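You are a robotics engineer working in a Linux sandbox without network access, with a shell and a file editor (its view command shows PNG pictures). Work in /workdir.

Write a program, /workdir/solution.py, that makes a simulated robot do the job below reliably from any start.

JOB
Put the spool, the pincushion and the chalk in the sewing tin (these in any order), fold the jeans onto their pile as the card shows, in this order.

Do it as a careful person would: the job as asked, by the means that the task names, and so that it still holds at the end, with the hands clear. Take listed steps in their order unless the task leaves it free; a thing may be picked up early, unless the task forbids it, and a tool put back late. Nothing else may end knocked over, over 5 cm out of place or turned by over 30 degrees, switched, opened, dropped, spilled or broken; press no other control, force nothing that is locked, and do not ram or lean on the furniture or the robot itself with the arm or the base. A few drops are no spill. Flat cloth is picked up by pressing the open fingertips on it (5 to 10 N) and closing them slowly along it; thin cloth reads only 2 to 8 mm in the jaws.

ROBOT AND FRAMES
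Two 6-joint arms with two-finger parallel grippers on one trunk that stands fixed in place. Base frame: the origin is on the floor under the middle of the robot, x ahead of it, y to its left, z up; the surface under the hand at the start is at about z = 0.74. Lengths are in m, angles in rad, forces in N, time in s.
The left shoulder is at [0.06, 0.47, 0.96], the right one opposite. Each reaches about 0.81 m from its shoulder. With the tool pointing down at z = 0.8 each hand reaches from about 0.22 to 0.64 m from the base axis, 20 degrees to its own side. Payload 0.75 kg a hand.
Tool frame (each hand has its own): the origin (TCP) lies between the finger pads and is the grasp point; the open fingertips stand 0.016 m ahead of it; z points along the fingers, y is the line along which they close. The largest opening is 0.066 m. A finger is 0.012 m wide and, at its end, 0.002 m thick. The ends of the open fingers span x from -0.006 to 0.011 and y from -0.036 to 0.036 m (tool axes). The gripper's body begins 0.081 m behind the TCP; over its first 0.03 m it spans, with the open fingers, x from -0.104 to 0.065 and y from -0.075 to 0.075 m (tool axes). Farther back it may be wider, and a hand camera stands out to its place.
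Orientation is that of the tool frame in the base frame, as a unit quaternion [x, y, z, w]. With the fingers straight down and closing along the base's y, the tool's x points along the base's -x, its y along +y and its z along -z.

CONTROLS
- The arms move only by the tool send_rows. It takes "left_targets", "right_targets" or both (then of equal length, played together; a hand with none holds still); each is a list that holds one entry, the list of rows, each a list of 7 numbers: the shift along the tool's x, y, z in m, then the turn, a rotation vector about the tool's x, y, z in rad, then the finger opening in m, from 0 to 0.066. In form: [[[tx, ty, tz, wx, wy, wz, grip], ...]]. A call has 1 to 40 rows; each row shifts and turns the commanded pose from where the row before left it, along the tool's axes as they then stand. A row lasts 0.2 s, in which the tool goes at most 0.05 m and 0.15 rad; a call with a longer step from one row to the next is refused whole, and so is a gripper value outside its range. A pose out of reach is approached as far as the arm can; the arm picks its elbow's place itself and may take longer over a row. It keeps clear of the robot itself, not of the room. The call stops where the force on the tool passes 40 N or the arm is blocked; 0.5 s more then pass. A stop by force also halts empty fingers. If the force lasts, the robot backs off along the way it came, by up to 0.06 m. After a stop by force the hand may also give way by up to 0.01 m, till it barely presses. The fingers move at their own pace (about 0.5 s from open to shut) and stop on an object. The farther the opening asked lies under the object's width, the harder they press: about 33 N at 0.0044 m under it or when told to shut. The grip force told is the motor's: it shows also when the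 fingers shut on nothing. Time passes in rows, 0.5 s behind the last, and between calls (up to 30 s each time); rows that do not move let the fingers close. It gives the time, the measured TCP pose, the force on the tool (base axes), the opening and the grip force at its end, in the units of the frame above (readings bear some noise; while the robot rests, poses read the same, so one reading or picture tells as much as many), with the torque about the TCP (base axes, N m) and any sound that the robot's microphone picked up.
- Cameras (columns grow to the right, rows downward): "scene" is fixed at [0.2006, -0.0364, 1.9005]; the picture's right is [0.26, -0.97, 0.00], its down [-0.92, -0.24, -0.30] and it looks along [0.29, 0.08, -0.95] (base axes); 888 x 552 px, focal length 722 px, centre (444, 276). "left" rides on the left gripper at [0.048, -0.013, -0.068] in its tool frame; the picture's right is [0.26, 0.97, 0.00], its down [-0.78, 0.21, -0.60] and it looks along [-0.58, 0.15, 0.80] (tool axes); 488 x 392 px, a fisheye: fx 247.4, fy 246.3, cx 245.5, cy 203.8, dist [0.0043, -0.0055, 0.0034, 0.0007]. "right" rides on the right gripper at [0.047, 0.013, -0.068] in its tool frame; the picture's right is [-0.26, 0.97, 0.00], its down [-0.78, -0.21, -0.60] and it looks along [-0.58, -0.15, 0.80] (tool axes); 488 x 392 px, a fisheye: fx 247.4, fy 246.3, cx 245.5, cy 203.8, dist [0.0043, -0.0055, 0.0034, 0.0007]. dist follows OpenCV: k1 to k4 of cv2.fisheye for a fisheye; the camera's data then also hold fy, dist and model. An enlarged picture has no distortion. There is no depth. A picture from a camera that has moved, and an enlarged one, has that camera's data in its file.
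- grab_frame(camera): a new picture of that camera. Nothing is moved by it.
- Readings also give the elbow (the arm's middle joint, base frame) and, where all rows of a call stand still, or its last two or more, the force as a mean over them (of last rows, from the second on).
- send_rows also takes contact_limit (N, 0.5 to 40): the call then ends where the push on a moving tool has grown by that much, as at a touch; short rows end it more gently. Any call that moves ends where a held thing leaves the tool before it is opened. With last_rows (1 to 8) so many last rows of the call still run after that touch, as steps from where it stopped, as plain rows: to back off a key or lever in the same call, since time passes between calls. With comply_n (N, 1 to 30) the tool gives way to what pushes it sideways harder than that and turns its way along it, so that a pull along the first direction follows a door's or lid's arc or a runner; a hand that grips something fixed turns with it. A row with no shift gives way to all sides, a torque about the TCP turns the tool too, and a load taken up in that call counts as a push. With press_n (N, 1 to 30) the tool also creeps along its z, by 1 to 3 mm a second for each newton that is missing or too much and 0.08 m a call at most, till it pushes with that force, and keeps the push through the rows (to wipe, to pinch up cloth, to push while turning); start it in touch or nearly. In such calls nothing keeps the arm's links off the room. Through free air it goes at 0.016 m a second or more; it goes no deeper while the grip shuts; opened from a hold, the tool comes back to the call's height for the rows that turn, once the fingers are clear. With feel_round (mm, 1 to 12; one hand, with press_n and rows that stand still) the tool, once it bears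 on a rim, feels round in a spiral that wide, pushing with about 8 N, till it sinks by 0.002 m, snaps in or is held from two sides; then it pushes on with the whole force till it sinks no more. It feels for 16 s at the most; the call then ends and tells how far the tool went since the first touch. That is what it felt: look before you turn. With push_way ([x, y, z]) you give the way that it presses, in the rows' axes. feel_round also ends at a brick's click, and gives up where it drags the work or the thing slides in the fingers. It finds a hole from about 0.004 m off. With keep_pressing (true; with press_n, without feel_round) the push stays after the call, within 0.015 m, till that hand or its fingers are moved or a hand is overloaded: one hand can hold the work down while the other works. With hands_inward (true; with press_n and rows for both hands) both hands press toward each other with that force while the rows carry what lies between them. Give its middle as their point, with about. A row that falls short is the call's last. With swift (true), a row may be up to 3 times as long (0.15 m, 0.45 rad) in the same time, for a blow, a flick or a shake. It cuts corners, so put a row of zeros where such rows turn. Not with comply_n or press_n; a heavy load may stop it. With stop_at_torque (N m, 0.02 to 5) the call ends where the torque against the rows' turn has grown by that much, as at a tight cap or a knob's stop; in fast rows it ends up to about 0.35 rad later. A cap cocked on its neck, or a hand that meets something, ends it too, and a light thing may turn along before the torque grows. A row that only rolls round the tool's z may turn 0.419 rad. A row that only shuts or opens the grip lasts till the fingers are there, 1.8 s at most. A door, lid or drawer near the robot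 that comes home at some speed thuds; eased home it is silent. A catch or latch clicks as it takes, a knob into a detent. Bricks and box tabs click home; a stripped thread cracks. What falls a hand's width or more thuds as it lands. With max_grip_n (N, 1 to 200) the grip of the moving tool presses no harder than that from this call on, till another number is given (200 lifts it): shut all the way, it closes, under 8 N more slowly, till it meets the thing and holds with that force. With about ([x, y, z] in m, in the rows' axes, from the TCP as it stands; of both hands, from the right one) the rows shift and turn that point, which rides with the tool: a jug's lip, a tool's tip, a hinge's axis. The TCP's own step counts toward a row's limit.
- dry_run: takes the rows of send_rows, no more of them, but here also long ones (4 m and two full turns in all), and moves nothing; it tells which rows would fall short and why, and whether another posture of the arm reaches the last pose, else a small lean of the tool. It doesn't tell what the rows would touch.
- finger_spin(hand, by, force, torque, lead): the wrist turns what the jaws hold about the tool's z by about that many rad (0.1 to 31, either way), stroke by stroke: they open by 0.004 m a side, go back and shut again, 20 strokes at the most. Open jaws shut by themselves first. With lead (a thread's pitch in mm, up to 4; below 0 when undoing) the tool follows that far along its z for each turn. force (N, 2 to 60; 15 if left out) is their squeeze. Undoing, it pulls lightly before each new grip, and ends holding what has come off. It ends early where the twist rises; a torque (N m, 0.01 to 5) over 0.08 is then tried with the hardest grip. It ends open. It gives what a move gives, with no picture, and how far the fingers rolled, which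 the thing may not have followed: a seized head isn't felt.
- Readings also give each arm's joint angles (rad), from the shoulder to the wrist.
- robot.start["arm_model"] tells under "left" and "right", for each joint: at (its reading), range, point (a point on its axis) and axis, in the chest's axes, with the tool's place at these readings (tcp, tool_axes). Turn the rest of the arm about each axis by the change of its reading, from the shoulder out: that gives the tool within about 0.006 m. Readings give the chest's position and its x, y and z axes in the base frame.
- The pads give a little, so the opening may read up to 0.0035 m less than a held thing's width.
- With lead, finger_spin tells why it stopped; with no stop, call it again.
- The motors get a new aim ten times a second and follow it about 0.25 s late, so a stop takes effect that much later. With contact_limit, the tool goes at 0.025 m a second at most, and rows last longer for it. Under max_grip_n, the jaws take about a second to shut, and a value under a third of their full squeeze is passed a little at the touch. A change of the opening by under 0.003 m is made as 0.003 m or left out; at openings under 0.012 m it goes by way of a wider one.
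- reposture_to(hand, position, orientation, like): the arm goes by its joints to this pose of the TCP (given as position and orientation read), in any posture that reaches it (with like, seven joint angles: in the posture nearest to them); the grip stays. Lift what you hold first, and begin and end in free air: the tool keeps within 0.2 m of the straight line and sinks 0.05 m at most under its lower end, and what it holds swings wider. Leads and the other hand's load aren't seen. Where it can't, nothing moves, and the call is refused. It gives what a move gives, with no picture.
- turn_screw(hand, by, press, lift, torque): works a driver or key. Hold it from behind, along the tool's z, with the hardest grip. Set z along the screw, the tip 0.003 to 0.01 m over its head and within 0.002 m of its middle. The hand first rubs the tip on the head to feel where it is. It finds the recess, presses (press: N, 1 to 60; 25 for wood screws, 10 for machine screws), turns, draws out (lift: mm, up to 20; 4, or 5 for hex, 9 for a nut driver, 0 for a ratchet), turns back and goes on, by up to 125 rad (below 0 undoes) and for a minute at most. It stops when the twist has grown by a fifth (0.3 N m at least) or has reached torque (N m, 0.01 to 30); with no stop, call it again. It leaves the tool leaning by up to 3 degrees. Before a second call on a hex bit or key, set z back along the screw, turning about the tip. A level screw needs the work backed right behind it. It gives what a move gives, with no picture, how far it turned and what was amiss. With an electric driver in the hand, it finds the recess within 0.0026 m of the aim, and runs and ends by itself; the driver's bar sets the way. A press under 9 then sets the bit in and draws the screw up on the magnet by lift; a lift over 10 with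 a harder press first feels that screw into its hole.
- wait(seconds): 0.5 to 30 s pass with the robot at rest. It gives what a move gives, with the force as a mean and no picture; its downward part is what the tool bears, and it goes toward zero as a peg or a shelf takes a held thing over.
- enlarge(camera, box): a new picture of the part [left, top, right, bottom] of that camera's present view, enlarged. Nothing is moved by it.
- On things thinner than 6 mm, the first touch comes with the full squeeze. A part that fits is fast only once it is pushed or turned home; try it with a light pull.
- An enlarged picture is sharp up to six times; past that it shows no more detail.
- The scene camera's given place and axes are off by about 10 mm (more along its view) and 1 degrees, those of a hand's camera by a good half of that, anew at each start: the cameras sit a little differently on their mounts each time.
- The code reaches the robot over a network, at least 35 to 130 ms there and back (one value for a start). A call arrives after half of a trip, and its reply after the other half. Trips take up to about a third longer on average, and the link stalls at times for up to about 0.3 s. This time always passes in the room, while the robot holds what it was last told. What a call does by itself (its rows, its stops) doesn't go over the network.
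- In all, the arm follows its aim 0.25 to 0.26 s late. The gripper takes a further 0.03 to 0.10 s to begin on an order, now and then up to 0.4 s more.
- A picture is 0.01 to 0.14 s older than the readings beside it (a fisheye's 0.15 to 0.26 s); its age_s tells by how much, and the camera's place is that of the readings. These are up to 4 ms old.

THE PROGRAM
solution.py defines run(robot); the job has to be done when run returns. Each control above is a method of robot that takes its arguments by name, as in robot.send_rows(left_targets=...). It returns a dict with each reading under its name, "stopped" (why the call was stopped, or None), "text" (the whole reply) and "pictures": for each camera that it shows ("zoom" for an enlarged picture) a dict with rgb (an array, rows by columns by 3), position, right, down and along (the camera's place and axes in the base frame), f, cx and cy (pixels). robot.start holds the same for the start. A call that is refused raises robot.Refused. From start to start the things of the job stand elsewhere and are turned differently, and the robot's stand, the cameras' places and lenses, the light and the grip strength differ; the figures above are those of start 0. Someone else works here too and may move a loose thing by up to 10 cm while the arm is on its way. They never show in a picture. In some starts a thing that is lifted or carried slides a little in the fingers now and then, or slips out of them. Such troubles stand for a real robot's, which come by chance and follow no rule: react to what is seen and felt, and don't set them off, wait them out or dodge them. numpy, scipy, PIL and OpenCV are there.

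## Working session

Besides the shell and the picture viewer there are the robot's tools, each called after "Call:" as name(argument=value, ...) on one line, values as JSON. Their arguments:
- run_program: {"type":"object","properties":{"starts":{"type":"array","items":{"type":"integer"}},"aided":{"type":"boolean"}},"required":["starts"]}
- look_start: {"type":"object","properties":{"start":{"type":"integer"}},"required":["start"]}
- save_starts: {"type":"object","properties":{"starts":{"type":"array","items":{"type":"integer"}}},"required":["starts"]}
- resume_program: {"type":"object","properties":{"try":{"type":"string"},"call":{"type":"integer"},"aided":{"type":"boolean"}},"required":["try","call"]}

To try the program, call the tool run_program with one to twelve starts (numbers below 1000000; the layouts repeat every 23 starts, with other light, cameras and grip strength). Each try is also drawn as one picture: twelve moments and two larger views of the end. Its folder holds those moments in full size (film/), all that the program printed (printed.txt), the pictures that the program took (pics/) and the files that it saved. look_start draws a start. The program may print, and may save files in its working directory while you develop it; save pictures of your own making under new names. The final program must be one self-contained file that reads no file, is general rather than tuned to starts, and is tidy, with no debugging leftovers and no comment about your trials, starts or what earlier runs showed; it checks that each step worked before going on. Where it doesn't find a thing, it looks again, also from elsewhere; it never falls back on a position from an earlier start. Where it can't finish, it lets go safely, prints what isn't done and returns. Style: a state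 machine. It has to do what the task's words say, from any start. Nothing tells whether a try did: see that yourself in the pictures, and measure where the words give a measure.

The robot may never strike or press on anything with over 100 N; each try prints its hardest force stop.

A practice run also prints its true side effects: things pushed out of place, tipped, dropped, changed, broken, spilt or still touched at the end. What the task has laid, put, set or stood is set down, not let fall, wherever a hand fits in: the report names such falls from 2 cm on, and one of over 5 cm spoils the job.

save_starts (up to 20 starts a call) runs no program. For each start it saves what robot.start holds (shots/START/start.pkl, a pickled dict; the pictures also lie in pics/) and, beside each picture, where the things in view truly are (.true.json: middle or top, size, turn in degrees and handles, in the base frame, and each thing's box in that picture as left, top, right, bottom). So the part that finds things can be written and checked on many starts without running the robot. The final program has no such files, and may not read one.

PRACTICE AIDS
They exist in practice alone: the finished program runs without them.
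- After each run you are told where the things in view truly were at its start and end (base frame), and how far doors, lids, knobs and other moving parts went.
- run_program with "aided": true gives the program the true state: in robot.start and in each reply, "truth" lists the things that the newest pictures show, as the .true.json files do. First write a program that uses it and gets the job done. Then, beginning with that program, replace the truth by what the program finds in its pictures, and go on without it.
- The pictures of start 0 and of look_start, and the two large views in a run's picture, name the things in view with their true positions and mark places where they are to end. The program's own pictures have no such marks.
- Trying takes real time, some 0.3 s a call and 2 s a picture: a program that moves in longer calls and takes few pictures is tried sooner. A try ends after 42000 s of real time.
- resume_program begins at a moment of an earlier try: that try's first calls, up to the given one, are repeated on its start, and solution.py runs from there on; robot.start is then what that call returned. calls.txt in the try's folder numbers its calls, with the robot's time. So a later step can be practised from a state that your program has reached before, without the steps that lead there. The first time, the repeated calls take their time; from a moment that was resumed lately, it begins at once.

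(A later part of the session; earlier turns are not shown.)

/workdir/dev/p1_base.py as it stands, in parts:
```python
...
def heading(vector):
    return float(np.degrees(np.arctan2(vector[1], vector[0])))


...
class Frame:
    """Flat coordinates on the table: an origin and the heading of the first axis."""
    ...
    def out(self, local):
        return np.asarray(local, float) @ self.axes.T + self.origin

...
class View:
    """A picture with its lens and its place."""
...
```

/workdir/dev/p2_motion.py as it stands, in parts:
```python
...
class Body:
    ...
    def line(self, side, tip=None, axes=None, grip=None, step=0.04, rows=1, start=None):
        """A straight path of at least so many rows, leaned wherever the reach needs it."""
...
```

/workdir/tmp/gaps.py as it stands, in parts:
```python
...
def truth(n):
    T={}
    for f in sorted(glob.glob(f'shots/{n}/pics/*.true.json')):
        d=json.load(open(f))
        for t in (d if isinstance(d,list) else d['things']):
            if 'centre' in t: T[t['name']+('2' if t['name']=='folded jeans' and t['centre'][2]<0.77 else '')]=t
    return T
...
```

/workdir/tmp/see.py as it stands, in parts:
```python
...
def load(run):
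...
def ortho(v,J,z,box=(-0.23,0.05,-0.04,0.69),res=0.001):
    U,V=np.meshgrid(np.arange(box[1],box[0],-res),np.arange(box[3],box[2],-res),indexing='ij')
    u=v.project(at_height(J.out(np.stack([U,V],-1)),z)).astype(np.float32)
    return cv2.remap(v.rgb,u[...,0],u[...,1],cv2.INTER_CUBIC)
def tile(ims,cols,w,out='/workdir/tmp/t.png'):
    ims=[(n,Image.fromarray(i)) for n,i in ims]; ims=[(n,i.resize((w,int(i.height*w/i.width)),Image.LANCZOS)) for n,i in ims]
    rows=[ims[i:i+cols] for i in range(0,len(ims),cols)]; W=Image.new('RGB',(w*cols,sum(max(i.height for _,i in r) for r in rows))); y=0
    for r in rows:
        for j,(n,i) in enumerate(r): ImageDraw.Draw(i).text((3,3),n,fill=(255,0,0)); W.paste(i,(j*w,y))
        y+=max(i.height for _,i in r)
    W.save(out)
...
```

```bash
cd /workdir && cat dev/p4_things.py dev/dbg.py dev/e7.py build.py
```

```text
# ---------------------------------------------------------------- seeing the small things

def ramp(values, low, high):
    return np.clip((values - low) / (high - low), 0, 1)


def rings(*levels):
    """Points of a round body, from (radius, z) pairs."""
    circle = np.array([direction(angle) for angle in range(0, 360, 20)])
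    return np.concatenate([at_height(radius * circle, z) for radius, z in levels])


def block(length, width, height, corner=0.0):
    rim = np.array([np.sign(direction(a)) * ([length / 2 - corner, width / 2 - corner]) + corner * direction(a)
                    for a in range(10, 360, 18)])
    return np.concatenate([at_height(rim, 0.0), at_height(rim, height)])


class Shape:
    """One way that a thing can rest: convex parts, each coloured or not, and the height to grip it at."""

    def __init__(self, parts, grip_height, is_round=False, rarity=0.0):
        self.parts, self.grip_height, self.is_round, self.rarity = parts, grip_height, is_round, rarity
        self.points = np.concatenate([points for points, _ in parts])
        self.height = self.points[:, 2].max()

    def on_its_side(self):
        radius = self.points[:, 0].max()
        parts = [(points[:, ::-1] + [-self.height / 2, 0, radius], coloured) for points, coloured in self.parts]
        return Shape(parts, radius, rarity=0.12)


SPOOL = Shape([(rings((0.017, 0.0), (0.017, 0.004)), False), (rings((0.0155, 0.004), (0.0155, 0.036)), True),
               (rings((0.017, 0.036), (0.017, 0.04)), False)], 0.018, is_round=True)
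CUSHION = Shape([(rings((0.024, 0.0), (0.024, 0.013)), False),
                 (rings((0.022, 0.013), (0.022, 0.019), (0.018, 0.027), (0.009, 0.033)), True)], 0.008, is_round=True)
SHAPES = {
    "spool": [SPOOL, SPOOL.on_its_side()],
    "chalk": [Shape([(block(0.05, 0.032, 0.02), True)], 0.01),
              Shape([(block(0.05, 0.02, 0.032), True)], 0.014, rarity=0.06),
              Shape([(block(0.032, 0.02, 0.05), True)], 0.02, rarity=0.06)],
    "pincushion": [CUSHION, CUSHION.on_its_side()],
    "tin": [Shape([(block(0.17, 0.115, 0.035, 0.012), True)], 0.0)],
}
COLOURS = {
    "spool": lambda red, yellow: ramp(yellow, 0.23, 0.33) * ramp(red, 0.02, 0.06) * ramp(red, 0.36, 0.28),
    "chalk": lambda red, yellow: ramp(yellow, 0.06, 0.01) * ramp(red, 0.03, 0.07) * ramp(red, 0.36, 0.3),
    "pincushion": lambda red, yellow: ramp(red, -0.02, -0.08) * ramp(yellow, 0.01, 0.06),
    "tin": lambda red, yellow: ramp(red, 0.24, 0.32) * ramp(yellow, 0.22, 0.15),
}
THINGS = ("spool", "chalk", "pincushion")
TIN_INSIDE, TIN_FLOOR = np.array([0.082, 0.0545]), TABLE + 0.004
PILE_HALF, PILE_TOP = np.array([0.12, 0.093]), TABLE + 0.052


class Sighting:
    """A thing as it was seen: its shape, its frame, what it stands on and how well the picture fits."""

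    def __init__(self, name, shape, frame, ground, fit=0.0):
        self.name, self.shape, self.frame, self.ground, self.fit = name, shape, frame, ground, fit
        self.place = frame.origin

    def outline(self):
        return self.frame.out(self.shape.points[:, :2])

    def width_along(self, degrees):
        return float(np.ptp(self.outline() @ direction(degrees)))

    def drawn(self, view, window):
        """Its coloured part as the view would show it, within a window of the picture."""
        image = np.zeros(view.clear[window].shape, np.uint8)
        parts = [(np.c_[self.frame.out(points[:, :2]), points[:, 2] + self.ground], coloured)
                 for points, coloured in self.shape.parts]
        for points, coloured in sorted(parts, key=lambda part: -np.linalg.norm(part[0].mean(0) - view.place)):
            pixels = view.project(points) - [window[1].start, window[0].start]
            cv2.fillConvexPoly(image, cv2.convexHull(np.round(pixels * 8).astype(np.int32)), int(coloured), shift=3)
        return (image > 0) & view.clear[window]


def fit_blob(view, name, blob, window, ground_at):
    """The resting pose of the thing whose picture matches this patch of its colour best."""
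    centre = lambda mask: np.argwhere(mask).mean(0)[::-1] + [window[1].start, window[0].start]
    middle = centre(blob)

    def placed(shape, yaw, place, ground):
        level = ground + shape.height / 2
        for _ in range(3):
            sighting = Sighting(name, shape, Frame(place, yaw), ground)
            drawn = sighting.drawn(view, window)
            if not drawn.any():
                break
            sighting.fit = (drawn & blob).sum() / (drawn | blob).sum() - shape.rarity
            place = place + view.onto(middle, level) - view.onto(centre(drawn), level)
        return sighting

    found = []
    for shape in SHAPES[name]:
        ground = ground_at(view, middle, shape.height / 2)
        place = view.onto(middle, ground + shape.height / 2)
        yaws = [0] if shape.is_round else range(0, 360 if name == "pincushion" else 180, 15)
        best = max((placed(shape, yaw, place, ground) for yaw in yaws), key=lambda s: s.fit)
        turns = [0] if shape.is_round else range(-8, 9, 2)
        found += [placed(shape, best.frame.yaw + t, best.place, ground) for t in turns]
    return max(found, key=lambda s: s.fit)


def spot(view, name, ground_at, farthest=0.6):
    """The best sighting of a thing in a view, or None."""
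    mask = (COLOURS[name](view.redness, view.yellowness) > 0.5) & view.clear & (view.light > 25)
    labels = ndimage.label(ndimage.binary_opening(mask))[0]
    size = np.ptp(SHAPES[name][0].points, axis=0).max()
    found = []
    for label, box in enumerate(ndimage.find_objects(labels), 1):
        pixels = np.argwhere(labels[box] == label)[:, ::-1] + [box[1].start, box[0].start]
        place = view.onto(pixels.mean(0), TABLE + 0.015)
        distance = np.linalg.norm(at_height(place, TABLE) - view.place)
        span = size / distance * view.focal[0]
        on_table = 0.15 < place[0] < 0.86 and abs(place[1]) < 0.8 and distance < farthest
        if not on_table or not max(12, 0.06 * span ** 2) < len(pixels) < 2.5 * span ** 2:
            continue
        window = tuple(slice(max(0, int(side.start - span)), int(side.stop + span)) for side in box)
        blob = ndimage.binary_fill_holes(labels[window] == label)
        if name == "tin":
            hull = cv2.convexHull((pixels - [window[1].start, window[0].start]).astype(np.int32))
            blob = (cv2.fillConvexPoly(blob.astype(np.uint8), hull, 1) > 0) & view.clear[window]
        found.append(fit_blob(view, name, blob, window, ground_at))
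    best = max(found, key=lambda s: s.fit, default=None)
    return best if best is not None and best.fit > 0.4 else None


import pickle, time
np.set_printoptions(precision=4, suppress=True, linewidth=170)
LOG = open('log.txt', 'w'); PICS = []
def say(*a): print(*a, file=LOG, flush=True)
class Tap:
    def __init__(s, robot): s.robot = robot; s.start = robot.start; s.Refused = robot.Refused; s.truth = robot.start.get('truth', []); s.t0 = time.time()
    def __getattr__(s, name):
        def call(**kw):
            r = getattr(s.robot, name)(**kw)
            if 'truth' in r:
                s.truth = r['truth']
                for t in s.truth:
                    if t['name'] == 'folded jeans' and t['centre'][2] > 0.77: s.pile = t
            if name == 'send_rows':
                extra = [l[:220] for l in r['text'].split('\n') if l and not l.startswith(('clock', 'left_', 'right_', 'chest', 'truth', 'left joints', 'right joints'))]
                if r['stopped'] or extra: say('      !', str(r['stopped'])[:150], extra)
            return r
        return call
def show(b, tag, sides=SIDES, J=None):
    for h in sides:
        p, R = b.pose(h); q = p if J is None else np.r_[J.into(p), p[2]]
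        say(f"{tag:9s} t={b.reply['clock']:.1f}/{time.time()-b.robot.t0:.0f} {h[0]} {q} z={np.round(R[:,2],2)} F={b.reply[h+'_ft_force']} w={b.width(h)} g={b.reply[h+'_grip_force']}")
def truth(b, tag, J=None):
    for t in b.robot.truth:
        if t['name'] == 'blue jeans':
            c = np.array(t['own_corners'] + [t['neck'], t['centre']])
            if J is not None: c[:, :2] = J.into(c)
            c[:, 2] -= TABLE
            say(f'{tag:9s} JEANS', np.round(c * 1000).astype(int).tolist(), 'top', t['top_z'], 'open', t['lies_open'])
def keep(tag, v):
    PICS.append((tag, dict(rgb=v.rgb, place=v.place, axes=v.axes, focal=v.focal, centre=v.centre, fisheye=v.fisheye, clear=np.packbits(v.clear), joints=v.joints)))
    return v
def zoom(b, tag, point, size=0.25):
    v = View(b.robot.start['pictures']['scene']) if not hasattr(b, 'sv') else b.sv
    if b.scene_pose is not None: v.place, v.axes = b.scene_pose
    c = v.project(np.array(point, float)); r = size / np.linalg.norm(v.place - point) * v.focal[0]
    box = [int(np.clip(c[0] - r, 0, 850)), int(np.clip(c[1] - r * .62, 0, 520)), int(np.clip(c[0] + r, 30, 888)), int(np.clip(c[1] + r * .62, 30, 552))]
    z = View(b.robot.enlarge(camera='scene', box=box)['pictures']['zoom']); z.place, z.axes = v.place, v.axes
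    return keep(tag, z)
def dump(**extra): pickle.dump((PICS, extra), open('pics.pkl', 'wb'))
def variant(robot): return KEYS[tuple(np.round(robot.start['pictures']['scene']['position'], 2))]
def dev_calibrate(b):
    views = {h: [] for h in SIDES}
    b.move({h: (np.r_[b.pose(h)[0][:2], 0.99],) for h in SIDES})
    for pose in SURVEY:
        for h, v in b.look_from({h: survey_pose(h, *pose) for h in SIDES}).items(): views[h].append(v)
    J, share = calibrate_arms(list(b.arms.values()), views)
    b.scene_pose = calibrate_scene(View(b.robot.start['pictures']['scene']), J)
    for h in SIDES:
        for i, v in enumerate(views[h]): keep(f'cal{i}{h[0]}', v)
    say('calibrated', share, J.origin, J.yaw); truth(b, 'start', J)
    pickle.dump(({h: (a.errors, a.mount, a.fingers) for h, a in b.arms.items()}, J.origin, J.yaw, b.scene_pose), open('cal.pkl', 'wb'))
    return J, views
# mirror, hem tilt, hem press, hem depth, waist tilt, waist press, waist depth, bundle tilt, press, depth, drape lean
VAR=[(1,8,10,.042,14,8,.040,22,12,.045,0),(0,8,10,.042,22,8,.040,30,10,.045,15),(1,8,12,.036,22,10,.046,38,10,.042,15),
     (0,14,8,.040,14,10,.046,30,10,.045,0),(1,14,8,.034,30,8,.040,22,10,.050,15),(0,20,8,.040,22,8,.034,38,8,.042,0)]*2
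def see_end(b,view,point,out,z,tag,without=None):
    e=Footprint([keep(tag,view)],Frame(point,out),(0.09,0.12),[z],without).end(); say(tag,'expected',point,round(out,1),'found',e[0],round(e[1],1),round(e[2],3)); return e
def run(robot):
    b=Body(Tap(robot)); V=VAR[variant(robot)]; say(V); mirror,htilt,hpress,hdepth,wtilt,wpress,wdepth,btilt,bpress,bdepth,dlean=V; L,R=b.arms['left'],b.arms['right']
    try:
        J,_=dev_calibrate(b); W=lambda uv,z: at_height(J.out(uv),z); pile=b.robot.pile; PF=Frame(pile['centre'],pile['yaw']+90)
        on_pile=lambda p:(np.abs(PF.into(p))<[0.125,0.098]).all(-1)
        # leg on leg
        holds=[Pinch(L,J.out((outer_edge(0.55),0.55)),J.yaw+195,90,0.028,3,0.008),Pinch(R,J.out((0.188,0.03)),J.yaw+180,-90,0.025,3,0.008)]
        pinch(b,holds,6); truth(b,'Lpinch',J)
        draw=max(0,0.43-J.origin[0]); draw*=draw>0.012; K=Frame(J.out((draw,0)),J.yaw); say('   draw',draw)
        if draw: b.move({h.side:(b.pose(h.side)[0]+at_height(J.axes[:,0]*(draw+0.012),0.025),) for h in holds},step=0.015); truth(b,'Ldraw',J)
        paths={}
        for h in holds:
            r,v=J.into(h.held); top=0.75 if h.side=='left' else 0.62
            paths[h.side]=arc(b,h.side,K.out((0.03*r,v)),[(0.2,TABLE+0.008+0.38*r),(0.55,TABLE+0.008+top*r),(1,TABLE+0.008+top*r)],pointing_down(J.yaw-90*OUTWARD[h.side]),rows=6)
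            paths[h.side]+=paths[h.side][-1:]
        b.follow(paths); show(b,'Lapex'); truth(b,'Lapex',J)
        for h in holds:
            r,v=J.into(h.held); s=OUTWARD[h.side]; shift=near_seam_shift(keep('Lapex'+h.side[0],b.look(h.side)),K,v)
            end=K.out((-r+shift+(0.004 if s>0 else -0.010),v+0.003*s)); end[0]=max(end[0],NEAREST)
            twist=(15*(s>0)+mirror*h.twist*np.clip((end[0]-0.24)/0.04,0,1))
            paths[h.side]=arc(b,h.side,end,[(0.4,TABLE+0.008+(0.55 if s>0 else 0.44)*r),(0.75,TABLE+0.008+0.28*r),(1,TABLE+0.02)],pointing_down(J.yaw-90*s-twist),rows=6)
            say('   shift',h.side,round(shift,4),'held',J.into(h.held),'aim',J.into(end))
        b.follow(paths); show(b,'Ldown',J=J)
        let_go(b,{h:direction(J.yaw+180) for h in SIDES})
        hem,waist=K.out((-0.135,0)),K.out((-0.063,LENGTH))
        vs=b.look_from({'left':b.above('left',waist,yaw=J.yaw),'right':b.above('right',hem,yaw=J.yaw)})
        hem,_,_=see_end(b,vs['right'],hem,J.yaw-90,0.748,'hem',on_pile); waist,_,_=see_end(b,vs['left'],waist,J.yaw+90,0.748,'waist')
        zoom(b,'legs',W((-0.08,0.32),0.76),0.38); truth(b,'legs',J)
        K=Frame(waist,heading(waist-hem)-heading([0.072,LENGTH])); d=K.axes[:,1]
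        # hem third
        h=Pinch(R,hem,K.yaw+90,-90,hdepth,htilt,0.012); pinch(b,[h],hpress); keep('Hpinch',b.look('right')); depth=(h.held-hem)@d
        drag=0.035
        while not R.reaches(at_height(K.out((-0.055,-0.294-depth))+d*(0.02-drag),0.76),pointing_down(0,6,60)): drag+=0.005
        p=b.pose('right')[0]; say('   drag',drag)
        b.follow({'right':b.route('right',[(at_height(p[:2]+d*0.01,0.80),),(at_height(p[:2]+d*(0.022-drag),0.825),),(at_height(p[:2]+d*(0.09-drag),0.86),pointing_down(K.yaw))],step=0.03),
                  'left':b.line('left',*b.above('left',waist-d*drag,yaw=K.yaw))}); show(b,'Hlift',['right']); keep('Hlift',b.look('right'))
        waist,_,_=see_end(b,b.look('left'),waist-d*drag,K.yaw+90,0.748,'waist2'); K=Frame(waist,K.yaw); truth(b,'Hlift',J)
        land=K.out((-0.055,-0.284-depth)); say('   aim',land)
        b.follow({'right':arc(b,'right',land,[(0.3,0.865),(0.55,0.835),(0.8,0.795),(1,0.768)],pointing_down(K.yaw))}); show(b,'Hdown',['right'])
        let_go(b,{'right':d})
        fold=K.out((-0.057,-0.474))
        vs=b.look_from({'left':b.above('left',waist,yaw=K.yaw),'right':b.above('right',fold,yaw=K.yaw)})
        fold,_,_=see_end(b,vs['right'],fold,K.yaw-90,0.752,'fold',on_pile); waist,_,_=see_end(b,vs['left'],waist,K.yaw+90,0.748,'waist3')
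        zoom(b,'hemfold',W((-0.08,0.37),0.76),0.3); truth(b,'hemfold',J)
        K=Frame(fold,heading(waist-fold)-heading([0.057,0.474])); d=K.axes[:,1]
        # waist third
        h=Pinch(L,waist,K.yaw-90,90,wdepth,wtilt,0.012); pinch(b,[h],wpress); keep('Wpinch',b.look('left')); depth=(waist-h.held)@d
        drag=0
        while not L.reaches(at_height(K.out((0.05,depth-0.014))+d*(drag-0.02),0.77),pointing_down(0,8,-60)): drag+=0.005
        p=b.pose('left')[0]; say('   drag',drag)
        b.follow({'left':b.route('left',[(at_height(p[:2]-d*0.015,0.81),),(at_height(p[:2]+d*(drag-0.05 if drag else -0.05),0.865),),(at_height(p[:2]+d*(drag-0.125),0.915),pointing_down(K.yaw))],step=0.03),
                  'right':b.line('right',*b.above('right',fold+d*(drag-0.01),yaw=K.yaw))}); show(b,'Wlift',['left']); keep('Wliftl',b.look('left'))
        fold,out,_=see_end(b,b.look('right'),fold+d*drag,K.yaw-90,0.752,'fold2',on_pile); K=Frame(fold,K.yaw); truth(b,'Wlift',J)
        zoom(b,'Wlift',at_height(fold+d*0.2,0.78),0.3)
        land=K.out((0.05,depth-0.014)); say('   aim',land)
        b.follow({'left':arc(b,'left',land,[(0.35,0.915),(0.6,0.865),(0.82,0.81),(1,0.777)],pointing_down(K.yaw)),'right':b.line('right',[0.36,-0.3,0.93],pointing_down(0))}); show(b,'Wdown',['left'])
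        let_go(b,{'left':-d})
        b.move({'left':b.above('left',K.out((0.025,0.23)),yaw=K.yaw)}); views=[]
        for i,u in enumerate((0.13,-0.01)):
            for s,v in b.look_from({'left':b.above('left',K.out((u,0.24)),yaw=K.yaw),'right':b.above('right',K.out((u,-0.01)),yaw=K.yaw)}).items(): views.append(keep(f'bundle{i}{s[0]}',v))
        F=Footprint(views,Frame(K.out((0.025,0.115)),K.yaw-90),(0.2,0.15),[0.748,0.76,0.772],on_pile); B,size=F.box(); say('bundle box',J.into(B.origin),B.yaw-J.yaw+90,size)
        truth(b,'bundleB',B); truth(b,'bundle',J)
        # onto the pile
        h=Pinch(R,B.out((size[0]/2,-0.007)),B.yaw+180,-90,bdepth,btilt,0.03); d=h.way
        b.move({'left':([0.38,0.42,0.97],pointing_down(-40))}); zoom(b,'bundle',at_height(B.origin,0.76),0.2)
        pinch(b,[h],bpress); keep('Bpinch',b.look('right')); held=B.into(h.held); say('   held in bundle',held)
        p=b.pose('right')[0]
        b.follow({'right':b.route('right',[(at_height(p[:2]+d*0.03,0.84),),(at_height(p[:2]+d*0.08,0.95),pointing_down(B.yaw+90)),(at_height(p[:2]+d*0.03,1.02),)],step=0.035),
                  'left':b.line('left',np.array([0.38,0.44,0.97]),pointing_down(-90,35,-90))}); show(b,'Blift',['right'])
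        keep('Bliftl',b.look('left')); truth(b,'Blift',B)
        e=PF.axes[:,0]; A=pointing_down(PF.yaw+90)
        b.follow({'right':b.route('right',[(at_height(PF.out((-0.09,0.15)),1.04),A),(at_height(PF.out((-0.11,held[1])),1.03),A)],step=0.035)}); show(b,'Bover',['right'],PF); truth(b,'Bover',PF)
        zoom(b,'Bover',at_height(PF.origin,0.9),0.25)
        land=PF.out((held[0]+0.008,held[1]))
        b.follow({'right':arc(b,'right',land,[(0.12,0.99),(0.4,0.94),(0.7,0.88),(0.9,0.84),(1,0.82)],leaning(dlean,PF.yaw+180)@A)}); show(b,'Bdown',['right'],PF); say('   aim',PF.into(land))
        let_go(b,{'right':e},0.07); views=[]
        for i,q in enumerate(((0.15,0.09),(0.15,-0.09),(-0.05,-0.09),(-0.05,0.09))):
            views.append(keep(f'final{i}',b.look_from({'right':b.above('right',PF.out(q),0.32,PF.yaw)})['right']))
        F=Footprint(views,PF,(0.2,0.17),[0.80,0.815,0.83]); B,size=F.box([0]); say('final box',PF.into(B.origin),size)
        b.move({'right':([0.45,-0.12,0.97],pointing_down(0))}); zoom(b,'finalz',at_height(PF.origin,0.8),0.2); truth(b,'final',PF)
    except Exception:
        import traceback; say(traceback.format_exc())
    finally:
        dump(J=(J.origin,J.yaw),P=(PF.origin,PF.yaw))
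"""usage: build.py exp.py start,start,...  (concatenates the dev parts into solution.py)"""
import sys, pickle, glob, numpy as np
keys={}
for i,n in enumerate(sys.argv[2].split(',')):
    s=pickle.load(open(f'shots/{n}/start.pkl','rb')); keys[tuple(float(x) for x in np.round(s['pictures']['scene']['position'],2))]=i
src=''.join(open(f).read() for f in sorted(glob.glob('dev/p[0-9]*.py')))+open('dev/dbg.py').read()+f'KEYS={keys}\n'+''.join(open('dev/'+f).read() for f in sys.argv[1].split('+'))
compile(src,'solution.py','exec'); open('solution.py','w').write(src)
```

```bash
cd /workdir && cat tmp/mock.py tmp/see.py tmp/sum.py tmp/spot.py tmp/gaps.py; ls runs | tail -20; cat shots/0/pics/*scene*.true.json | head -c 3500
```

```text
"""mock.py starts : kinematic smoke test of solution.py (no cloth, no vision)"""
import sys,pickle,json,glob,os
os.makedirs('/tmp/mock',exist_ok=True); os.chdir('/tmp/mock')
G={}; exec(open('/workdir/solution.py').read(),G); globals().update({k:G[k] for k in ('np','Arm','turn','SIDES','Frame','View','heading')})
class Fake:
    class Refused(Exception): pass
    def __init__(s,n):
        s.start=pickle.load(open(f'/workdir/shots/{n}/start.pkl','rb')); s.r=dict(s.start); s.arms={h:Arm(h,s.start) for h in SIDES}
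        s.pose={h:a.forward(a.joints(s.start)) for h,a in s.arms.items()}; s.t=0; T={}
        for f in glob.glob(f'/workdir/shots/{n}/**/*.true.json',recursive=True):
            d=json.load(open(f))
            for t in (d if isinstance(d,list) else d.get('things',d.get('truth',[]))): T[t['name'],t.get('centre',[0,0,0])[2]>0.77,'centre' in t]=t
        s.T=list(T.values())
        if ('folded jeans',True,True) not in T: s.T.append(dict(name='folded jeans',centre=[0.41,-0.48,0.779],yaw=-90))
        s.r['truth']=s.T; s.r['text']=''; s.r['stopped']=None
    def send_rows(s,**kw):
        s.r=dict(s.r)
        for h in SIDES:
            if h+'_targets' not in kw: continue
            rows=kw[h+'_targets'][0]; assert len(rows)<=40; p,R=s.pose[h]
            for r in rows:
                assert np.linalg.norm(r[:3])<=0.05 and np.linalg.norm(r[3:6])<=0.15 and 0<=r[6]<=0.066,r
                p=p+R@r[:3]; R=R@turn(r[3:6]); q=s.arms[h].inverse(p,R)
                if np.linalg.norm(s.arms[h].forward(q)[0]-p)>0.003 or q[4]>2.2 or abs(q[5])>3.1 or abs(q[3])>3.1: print('  bad pose',h,np.round(p,3),np.round(q,2))
            s.pose[h]=p,R; m=-G['OUTWARD'][h]; q=q*[m,1,1,m,1,m]; s.r[h+'_joint angles']=[q[0],q[1],0,*q[2:]]; s.r[h+'_gripper_width']=max(0.005,rows[-1][6]); s.r[h+'_ft_force']=[0,0,0]
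        s.t+=0.5+0.2*len(rows); s.r['clock']=s.t
        return s.r
    def grab_frame(s,camera): return s.r
    def enlarge(s,camera,box): return dict(s.r,pictures={'zoom':s.start['pictures']['scene']})
for n in sys.argv[1].split(','):
    f=Fake(n); j=[t for t in f.T if t['name']=='blue jeans'][0]; c=np.array(j['own_corners'])[:,:2]
    def cal(b):
        b.move({h:(np.array([0.36,0.24*G['OUTWARD'][h],0.97]),G['pointing_down'](0)) for h in SIDES}); return Frame((c[0]+c[1])/2,heading(c[1]-c[0])),None
    G['dev_calibrate']=cal
    G['see_end']=lambda b,v,point,out,z,tag,without=None:(point,out,0.1)
    G['near_seam_shift']=lambda *a:0.0
    G['Footprint'].box=lambda s,*a:(s.frame,np.array([0.23,0.18]))
    G['run'](f); L=open('log.txt').read(); print(n,'time',round(f.t),[l.strip() for l in L.split('\n') if 'drag' in l or 'draw' in l[:8]][-3:])
L=open('log.txt').read(); print(L[L.index('Traceback'):][:1500] if 'Traceback' in L else 'ok')
"""see.py cols width run:tag[,tag..] ...   tag@z -> orthophoto in the jeans frame"""
import sys,pickle,glob
exec(open('/workdir/dev/p1_base.py').read())
from PIL import Image, ImageDraw
def load(run):
    P,extra=pickle.load(open(glob.glob(f'/workdir/runs/{run}*/pics.pkl' if '_' not in run else f'/workdir/runs/{run}/pics.pkl')[0],'rb')); out={}
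    for tag,d in P:
        pic=dict(rgb=d['rgb'],position=d['place'],right=d['axes'][:,0],down=d['axes'][:,1],along=d['axes'][:,2],f=d['focal'][0],fy=d['focal'][1],cx=d['centre'][0]+.5,cy=d['centre'][1]+.5)
        if d['fisheye'] is not None: pic.update(model='fisheye',dist=d['fisheye'])
        v=View(pic); v.clear=np.unpackbits(d['clear'])[:v.light.size].reshape(v.light.shape).astype(bool); v.joints=d['joints']
        k=tag;i=1
        while k in out: i+=1;k=f'{tag}#{i}'
        out[k]=v
    return out,extra
def ortho(v,J,z,box=(-0.23,0.05,-0.04,0.69),res=0.001):
    U,V=np.meshgrid(np.arange(box[1],box[0],-res),np.arange(box[3],box[2],-res),indexing='ij')
    u=v.project(at_height(J.out(np.stack([U,V],-1)),z)).astype(np.float32)
    return cv2.remap(v.rgb,u[...,0],u[...,1],cv2.INTER_CUBIC)
def tile(ims,cols,w,out='/workdir/tmp/t.png'):
    ims=[(n,Image.fromarray(i)) for n,i in ims]; ims=[(n,i.resize((w,int(i.height*w/i.width)),Image.LANCZOS)) for n,i in ims]
    rows=[ims[i:i+cols] for i in range(0,len(ims),cols)]; W=Image.new('RGB',(w*cols,sum(max(i.height for _,i in r) for r in rows))); y=0
    for r in rows:
        for j,(n,i) in enumerate(r): ImageDraw.Draw(i).text((3,3),n,fill=(255,0,0)); W.paste(i,(j*w,y))
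        y+=max(i.height for _,i in r)
    W.save(out)
if __name__=='__main__':
    ims=[]
    for a in sys.argv[3:]:
        runs,tags=a.split(':'); num,starts=runs.split('/')
        for s in starts.split(','):
            vs,extra=load(f'{num}_start{s}')
            for t in tags.split(','):
                k=t.split('@')[0]
                if k not in vs: ims.append((f'{s} {t} none',np.zeros((10,40,3),np.uint8))); continue
                ims.append((f'{s} {t}',ortho(vs[k],Frame(*extra['J']),float(t.split('@')[1])) if '@' in t else vs[k].rgb))
    tile(ims,int(sys.argv[1]),int(sys.argv[2]))
import sys,re,ast,numpy as np
run=sys.argv[1]; starts=sys.argv[2].split(',')
for tag in sys.argv[3:]:
    print('--',tag)
    for s in starts:
        L=open(f'/workdir/runs/{run}_start{s}/log.txt').read().split('\n')
        out=[]
        for l in L:
            if re.search(tag,l):
                l=re.sub(r't=[\d./]+ ','',l); l=re.sub(r'np.float64|array|JEANS','',l); l=re.sub(r'\s+',' ',l).replace(', ',','); out.append(l.strip())
        print(s.rjust(3),' | '.join(out)[:330])
import sys,time; names=sys.argv[1].split(','); sys.argv=['x']; exec(open('/workdir/tmp/see.py').read().split("if __name__")[0]); exec(open('/workdir/tmp/gaps.py').read().split("if __name__")[0].replace("dev/p1","/workdir/dev/p1")); exec(open('/workdir/dev/p4_things.py').read())
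np.set_printoptions(precision=1,suppress=True,linewidth=200)
for name in names:
  rows=[]; t0=time.time(); n=0
  for run in sorted(glob.glob('runs/011_start*')):
    s=int(run.split('start')[1]); vs,_=load(run[5:]); T=truth(s)['sewing tin' if name=='tin' else name]; out=[]
    for k,v in vs.items():
        if not k.startswith('cal'): continue
        f=spot(v,name,lambda *a:TABLE); n+=1
        if f is None: continue
        e=(f.place-T['centre'][:2])*1000; d=np.linalg.norm(v.place-T['centre']); dy=wrap(f.frame.yaw-T['yaw']+(90 if name=='tin' else 0),180) if not f.shape.is_round else 0
        rows.append((np.hypot(*e),f.fit,d,SHAPES[name].index(f.shape),abs(dy))); out.append((f.fit,f'{k[3:]} f{f.fit:.2f} d{d:.2f} s{rows[-1][3]} e{e[0]:.0f},{e[1]:.0f},{dy:.0f}'))
    out.sort(reverse=True); print(name,s,len(out),' | '.join(o[1] for o in out[:2]+out[2:][-1:]))
  r=np.array(rows); print('  err',np.percentile(r[:,0],[50,90,100]),'time',(time.time()-t0)/n)
import json,glob,numpy as np
exec(open('dev/p1_base.py').read())
def truth(n):
    T={}
    for f in sorted(glob.glob(f'shots/{n}/pics/*.true.json')):
        d=json.load(open(f))
        for t in (d if isinstance(d,list) else d['things']):
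            if 'centre' in t: T[t['name']+('2' if t['name']=='folded jeans' and t['centre'][2]<0.77 else '')]=t
    return T
def box(t):
    F=Frame(t['centre'],t['yaw']); a,b=np.array(t['size'][:2])/2
    s=np.linspace(-1,1,60); return F.out(np.r_[np.c_[s*a,s*0+b],np.c_[s*a,s*0-b],np.c_[s*0+a,s*b],np.c_[s*0-a,s*b]])
if __name__=='__main__':
  for n in range(23):
    T=truth(n)
    if 'blue jeans' not in T or 'folded jeans' not in T or 'sewing tin' not in T: print(n,list(T)); continue
    c=np.array(T['blue jeans']['own_corners'])[:,:2]; J=Frame((c[0]+c[1])/2,heading(c[1]-c[0]))
    p=J.into(box(T['folded jeans'])); t=J.into(box(T['sewing tin']))
    m=np.abs(p[:,0]+0.135)<0.06; m2=np.abs(p[:,0]+0.135)<0.11; k=np.abs(t[:,0]+0.063)<0.05
    f=lambda a,g:(f'{g(a):.3f}' if len(a) else '  -  ')
    print(n,'J',np.round(J.origin,3),round(J.yaw,1),'hem gap',f(-p[m,1],min),f(-p[m2,1],min),f(-p[:,1],min),'waist gap',f(t[k,1]-0.644,min),f(t[:,1]-0.644,min),'waist y',np.round(J.out((-0.063,0.644)),3),'pile',T['folded jeans']['centre'][:2],T['folded jeans']['yaw'],'tin',T['sewing tin']['centre'][:2],T['sewing tin']['yaw'])
010_start11
010_start16
010_start18
010_start20
010_start4
010_start5
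010_start7
010_start8
011_start1
011_start10
011_start11
011_start13
011_start16
011_start18
011_start20
011_start4
011_start5
011_start7
011_start8
011_start9
{"time_s": 0.0, "things": [{"name": "spool", "centre": [0.655, 0.392, 0.76], "size": [0.034, 0.034, 0.04], "yaw": 26.0, "tilt": 0, "foot_top_z": [0.74, 0.78], "box": [255, 171, 280, 199]}, {"name": "sewing tin", "top": [0.43, 0.42, 0.744], "size": [0.109, 0.164], "yaw": -90.0}, {"name": "pincushion", "centre": [0.732, -0.372, 0.757], "size": [0.048, 0.048, 0.034], "yaw": -79.0, "tilt": 0, "foot_top_z": [0.74, 0.774], "box": [691, 234, 722, 263]}, {"name": "chalk", "centre": [0.565, 0.421, 0.75], "size": [0.05, 0.032, 0.02], "yaw": -58.0, "tilt": 0, "foot_top_z": [0.74, 0.76], "box": [219, 216, 254, 244]}, {"name": "blue jeans", "centre": [0.47, -0.003, 0.744], "corners": [[0.282, -0.323, 0.749], [0.658, -0.323, 0.749], [0.597, 0.321, 0.748], [0.346, 0.321, 0.751]], "top_z": 0.759, "own_corners": [[0.282, -0.323, 0.749], [0.658, -0.323, 0.749], [0.597, 0.321, 0.748], [0.346, 0.321, 0.751]], "lies_open": 1.0, "neck": [0.47, 0.322, 0.742], "box": [250, 222, 672, 508]}, {"name": "sewing tin", "centre": [0.43, 0.42, 0.757], "size": [0.115, 0.17, 0.035], "yaw": -90.0, "tilt": 0, "foot_top_z": [0.74, 0.775], "box": [157, 246, 258, 358]}, {"name": "folded jeans", "centre": [0.407, -0.48, 0.779], "size": [0.186, 0.241, 0.026], "yaw": -98.0, "tilt": 0, "foot_top_z": [0.766, 0.792], "box": [684, 365, 825, 550]}, {"name": "folded jeans", "centre": [0.404, -0.476, 0.753], "size": [0.186, 0.241, 0.026], "yaw": -100.0, "tilt": 0, "foot_top_z": [0.738, 0.767], "box": [672, 370, 777, 552]}]}
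```

View /workdir/start0/pics/000_scene.png

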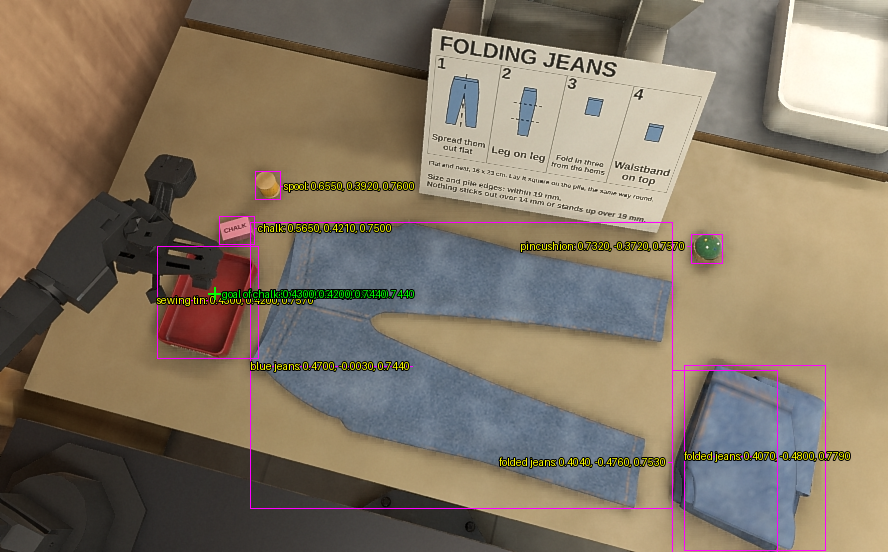

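```bash
cd /workdir && cat > tmp/lay.py <<'E'
exec(open('tmp/gaps.py').read().split("if __name__")[0])
for n in range(23):
    T=truth(n)
    for m in (n+23,):
        if m<40:
            for k,v in truth(m).items(): T.setdefault(k,v)
    c=np.array(T['blue jeans']['own_corners'])[:,:2]; J=Frame((c[0]+c[1])/2,heading(c[1]-c[0]))
    f=lambda k,s:(f"{T[k]['centre'][0]:.2f},{T[k]['centre'][1]:+.2f} r{np.hypot(T[k]['centre'][0]-.06,T[k]['centre'][1]-s*.47):.2f} y{T[k]['yaw']:+4.0f}" if k in T else '-'*22)
    fer=J.out((0,0.24))
    print(f"{n:2d} J {J.origin[0]:.2f},{J.origin[1]:.2f},{J.yaw:+3.0f} tin {f('sewing tin',1)} sp {f('spool',1)[:16]} ch {f('chalk',1)} pc {f('pincushion',-1)[:16]} ferry rL {np.hypot(fer[0]-.06,fer[1]-.47):.2f} rR {np.hypot(fer[0]-.06,fer[1]+.47):.2f}")
E
python3 tmp/lay.py; cat runs/011_start1/calls.txt | head -20; grep -n "limits\|range" -m3 -r start0/*.json 2>/dev/null | head; python3 - <<'E'
import pickle
s=pickle.load(open('/workdir/shots/0/start.pkl','rb'))
for j in s['arm_model']['left']['joints'] if 'joints' in s['arm_model']['left'] else [s['arm_model']['left']]: print(j)
print([k for k in s])
E
```

```text
 0 J 0.47,-0.32, +0 tin 0.43,+0.42 r0.37 y -90 sp 0.66,+0.39 r0.60 ch 0.56,+0.42 r0.51 y -58 pc 0.73,-0.37 r0.68 ferry rL 0.69 rR 0.56
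 1 J 0.42,-0.32, +4 tin 0.38,+0.42 r0.32 y -90 sp 0.61,+0.54 r0.55 ch 0.63,+0.33 r0.59 y-100 pc 0.68,-0.39 r0.62 ferry rL 0.65 rR 0.52
 2 J 0.42,-0.32, +0 tin 0.38,+0.42 r0.32 y -90 sp 0.60,+0.50 r0.54 ch 0.71,+0.31 r0.67 y  -4 pc 0.69,-0.43 r0.63 ferry rL 0.66 rR 0.53
 3 J 0.47,-0.32, +0 tin 0.43,+0.42 r0.37 y -90 sp 0.70,+0.39 r0.64 ch 0.61,+0.54 r0.55 y +17 pc 0.63,-0.40 r0.58 ferry rL 0.69 rR 0.56
 4 J 0.46,-0.35, -2 tin 0.43,+0.37 r0.38 y -90 sp 0.66,+0.48 r0.60 ch 0.62,+0.30 r0.59 y -97 pc 0.64,-0.46 r0.58 ferry rL 0.71 rR 0.54
 5 J 0.44,-0.28, -0 tin 0.43,+0.47 r0.37 y -90 sp 0.56,+0.43 r0.50 ch 0.65,+0.45 r0.59 y +43 pc 0.72,-0.30 r0.68 ferry rL 0.64 rR 0.57
 6 J 0.45,-0.36, -3 tin 0.43,+0.37 r0.38 y -90 sp 0.65,+0.38 r0.59 ch 0.57,+0.45 r0.51 y +80 pc 0.67,-0.43 r0.61 ferry rL 0.71 rR 0.53
 7 J 0.37,-0.26, -4 tin 0.38,+0.47 r0.32 y -90 sp 0.60,+0.32 r0.56 ch 0.63,+0.47 r0.57 y +89 pc 0.56,-0.50 r0.50 ferry rL 0.59 rR 0.55
 8 J 0.42,-0.22, +0 tin 0.38,+0.52 r0.32 y -90 sp 0.60,+0.61 r0.56 ch 0.61,+0.36 r0.56 y  -7 pc 0.58,-0.31 r0.55 ferry rL 0.58 rR 0.61
 9 J 0.39,-0.36, -2 tin 0.45,+0.42 r0.40 y+174 sp 0.72,+0.28 r0.69 ch 0.59,+0.43 r0.53 y +76 pc 0.66,-0.42 r0.61 ferry rL 0.68 rR 0.49
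10 J 0.42,-0.27, +0 tin 0.38,+0.47 r0.32 y -90 sp 0.42,+0.60 r0.39 ch 0.56,+0.45 r0.50 y-102 pc 0.62,-0.33 r0.58 ferry rL 0.62 rR 0.57
11 J 0.46,-0.26, -4 tin 0.43,+0.47 r0.37 y -90 sp 0.57,+0.46 r0.51 ch 0.64,+0.54 r0.58 y +66 pc 0.68,-0.43 r0.62 ferry rL 0.65 rR 0.61
12 J 0.44,-0.28, +0 tin 0.43,+0.47 r0.37 y -90 sp 0.59,+0.58 r0.54 ch 0.68,+0.40 r0.63 y +78 pc 0.69,-0.40 r0.63 ferry rL 0.63 rR 0.57
13 J 0.44,-0.32, +2 tin 0.43,+0.42 r0.37 y -90 sp 0.71,+0.31 r0.67 ch 0.63,+0.36 r0.58 y -20 pc 0.58,-0.42 r0.52 ferry rL 0.66 rR 0.54
14 J 0.47,-0.27, +0 tin 0.43,+0.47 r0.37 y -90 sp 0.68,+0.44 r0.62 ch 0.61,+0.40 r0.55 y -16 pc 0.62,-0.31 r0.58 ferry rL 0.65 rR 0.60
15 J 0.47,-0.27, +0 tin 0.43,+0.47 r0.37 y -90 sp 0.58,+0.48 r0.52 ch 0.67,+0.34 r0.63 y +84 pc 0.60,-0.41 r0.55 ferry rL 0.65 rR 0.60
16 J 0.49,-0.27, -2 tin 0.43,+0.47 r0.37 y -90 sp 0.60,+0.43 r0.54 ch 0.65,+0.50 r0.59 y-148 pc 0.59,-0.34 r0.55 ferry rL 0.66 rR 0.62
17 J 0.45,-0.31, +1 tin 0.38,+0.42 r0.32 y -90 sp 0.57,+0.44 r0.51 ch 0.57,+0.37 r0.52 y-139 pc 0.66,-0.43 r0.60 ferry rL 0.66 rR 0.56
18 J 0.44,-0.38, +0 tin 0.43,+0.37 r0.38 y -90 sp 0.61,+0.40 r0.56 ch 0.60,+0.33 r0.56 y+178 pc 0.72,-0.34 r0.68 ferry rL 0.72 rR 0.50
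19 J 0.46,-0.27, +2 tin 0.43,+0.47 r0.37 y -90 sp 0.59,+0.41 r0.53 ch 0.55,+0.57 r0.50 y +96 pc 0.62,-0.38 r0.57 ferry rL 0.63 rR 0.59
20 J 0.46,-0.35, +1 tin 0.43,+0.37 r0.38 y -90 sp 0.65,+0.40 r0.59 ch 0.57,+0.49 r0.51 y -93 pc 0.66,-0.43 r0.60 ferry rL 0.70 rR 0.53
21 J 0.43,-0.28, -3 tin 0.43,+0.47 r0.37 y -90 sp 0.58,+0.44 r0.52 ch 0.73,+0.52 r0.67 y+100 pc 0.65,-0.47 r0.59 ferry rL 0.63 rR 0.58
22 J 0.43,-0.37, -2 tin 0.43,+0.37 r0.38 y -90 sp 0.64,+0.38 r0.59 ch 0.65,+0.48 r0.59 y-114 pc 0.74,-0.46 r0.68 ferry rL 0.71 rR 0.51
1 1.0 s send_rows
2 2.7 s send_rows
3 2.8 s grab_frame
4 2.9 s grab_frame
5 4.8 s send_rows
6 4.9 s grab_frame
7 4.9 s grab_frame
8 7.3 s send_rows
9 7.3 s grab_frame
10 7.4 s grab_frame
11 9.4 s send_rows
12 9.4 s grab_frame
13 9.5 s grab_frame
14 12.1 s send_rows
15 12.1 s grab_frame
16 12.2 s grab_frame
17 15.1 s send_rows
18 15.2 s grab_frame
19 15.2 s grab_frame
20 16.6 s send_rows
{'at': [0.2693, 0.05219, 0.0, 1.70501, -0.0014, 1.39749, 0.26669], 'range': [[-3.05433, 3.05433], [-1.81514, 1.22173], [0.0, 0.0], [0.03491, 3.10669], [-3.05433, 3.05433], [-1.8326, 2.19911], [-3.05433, 3.05433]], 'point': [[0.06, 0.47, -0.048], [0.06, 0.47, 0.0], [0.06, 0.47, 0.0], [0.1324, 0.45, 0.2965], [0.3219, 0.3977, 0.2594], [0.4166, 0.3716, 0.2409], [0.4153, 0.3721, 0.1362]], 'axis': [[0.0, 0.0, -1.0], [0.266, 0.964, 0.0], [0.0, 0.0, 0.0], [0.266, 0.964, 0.0], [-0.9473, 0.2614, 0.1853], [0.2663, 0.9639, 0.0014], [0.0123, -0.0048, 0.9999]], 'slides': [False, False, False, False, False, False, False], 'tcp': [0.4142, 0.3726, 0.0412], 'tool_axes': [[-0.9999, 0.0019, 0.0115], [0.002, 1.0, 0.0048], [-0.0115, 0.0048, -0.9999]]}
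['stopped', 'text', 'clock', 'left_position', 'left_orientation', 'left_ft_force', 'left_wrist_torque', 'left_gripper_width', 'left_grip_force', 'left_joint angles', 'left_elbow', 'right_position', 'right_orientation', 'right_ft_force', 'right_wrist_torque', 'right_gripper_width', 'right_grip_force', 'right_joint angles', 'right_elbow', 'chest position', 'chest axes', 'pictures', 'arm_model']
```

```bash
cd /workdir && cat > tmp/scenes.py <<'E'
import sys; starts=[int(a) for a in sys.argv[1].split(',')]; sys.argv=['x']
exec(open('/workdir/tmp/see.py').read().split("if __name__")[0])
ims=[]
for n in starts:
    s=pickle.load(open(f'shots/{n}/start.pkl','rb')); v=View(s['pictures']['scene'])
    im=ortho(v,Frame((0,0),0),0.74,box=(0.45,0.95,-0.6,0.65),res=0.002).copy()
    for y in np.arange(-0.6,0.65,0.1): cv2.line(im,(int((0.65-y)/0.002),0),(int((0.65-y)/0.002),6),(255,0,0),1)
    for x in np.arange(0.5,0.95,0.1): cv2.line(im,(0,int((0.95-x)/0.002)),(6,int((0.95-x)/0.002)),(255,0,0),1)
    ims.append((str(n),im))
tile(ims,2,625)
E
python3 tmp/scenes.py 0,5,18,9,2,13,15,14
```

```text
(no output)
```

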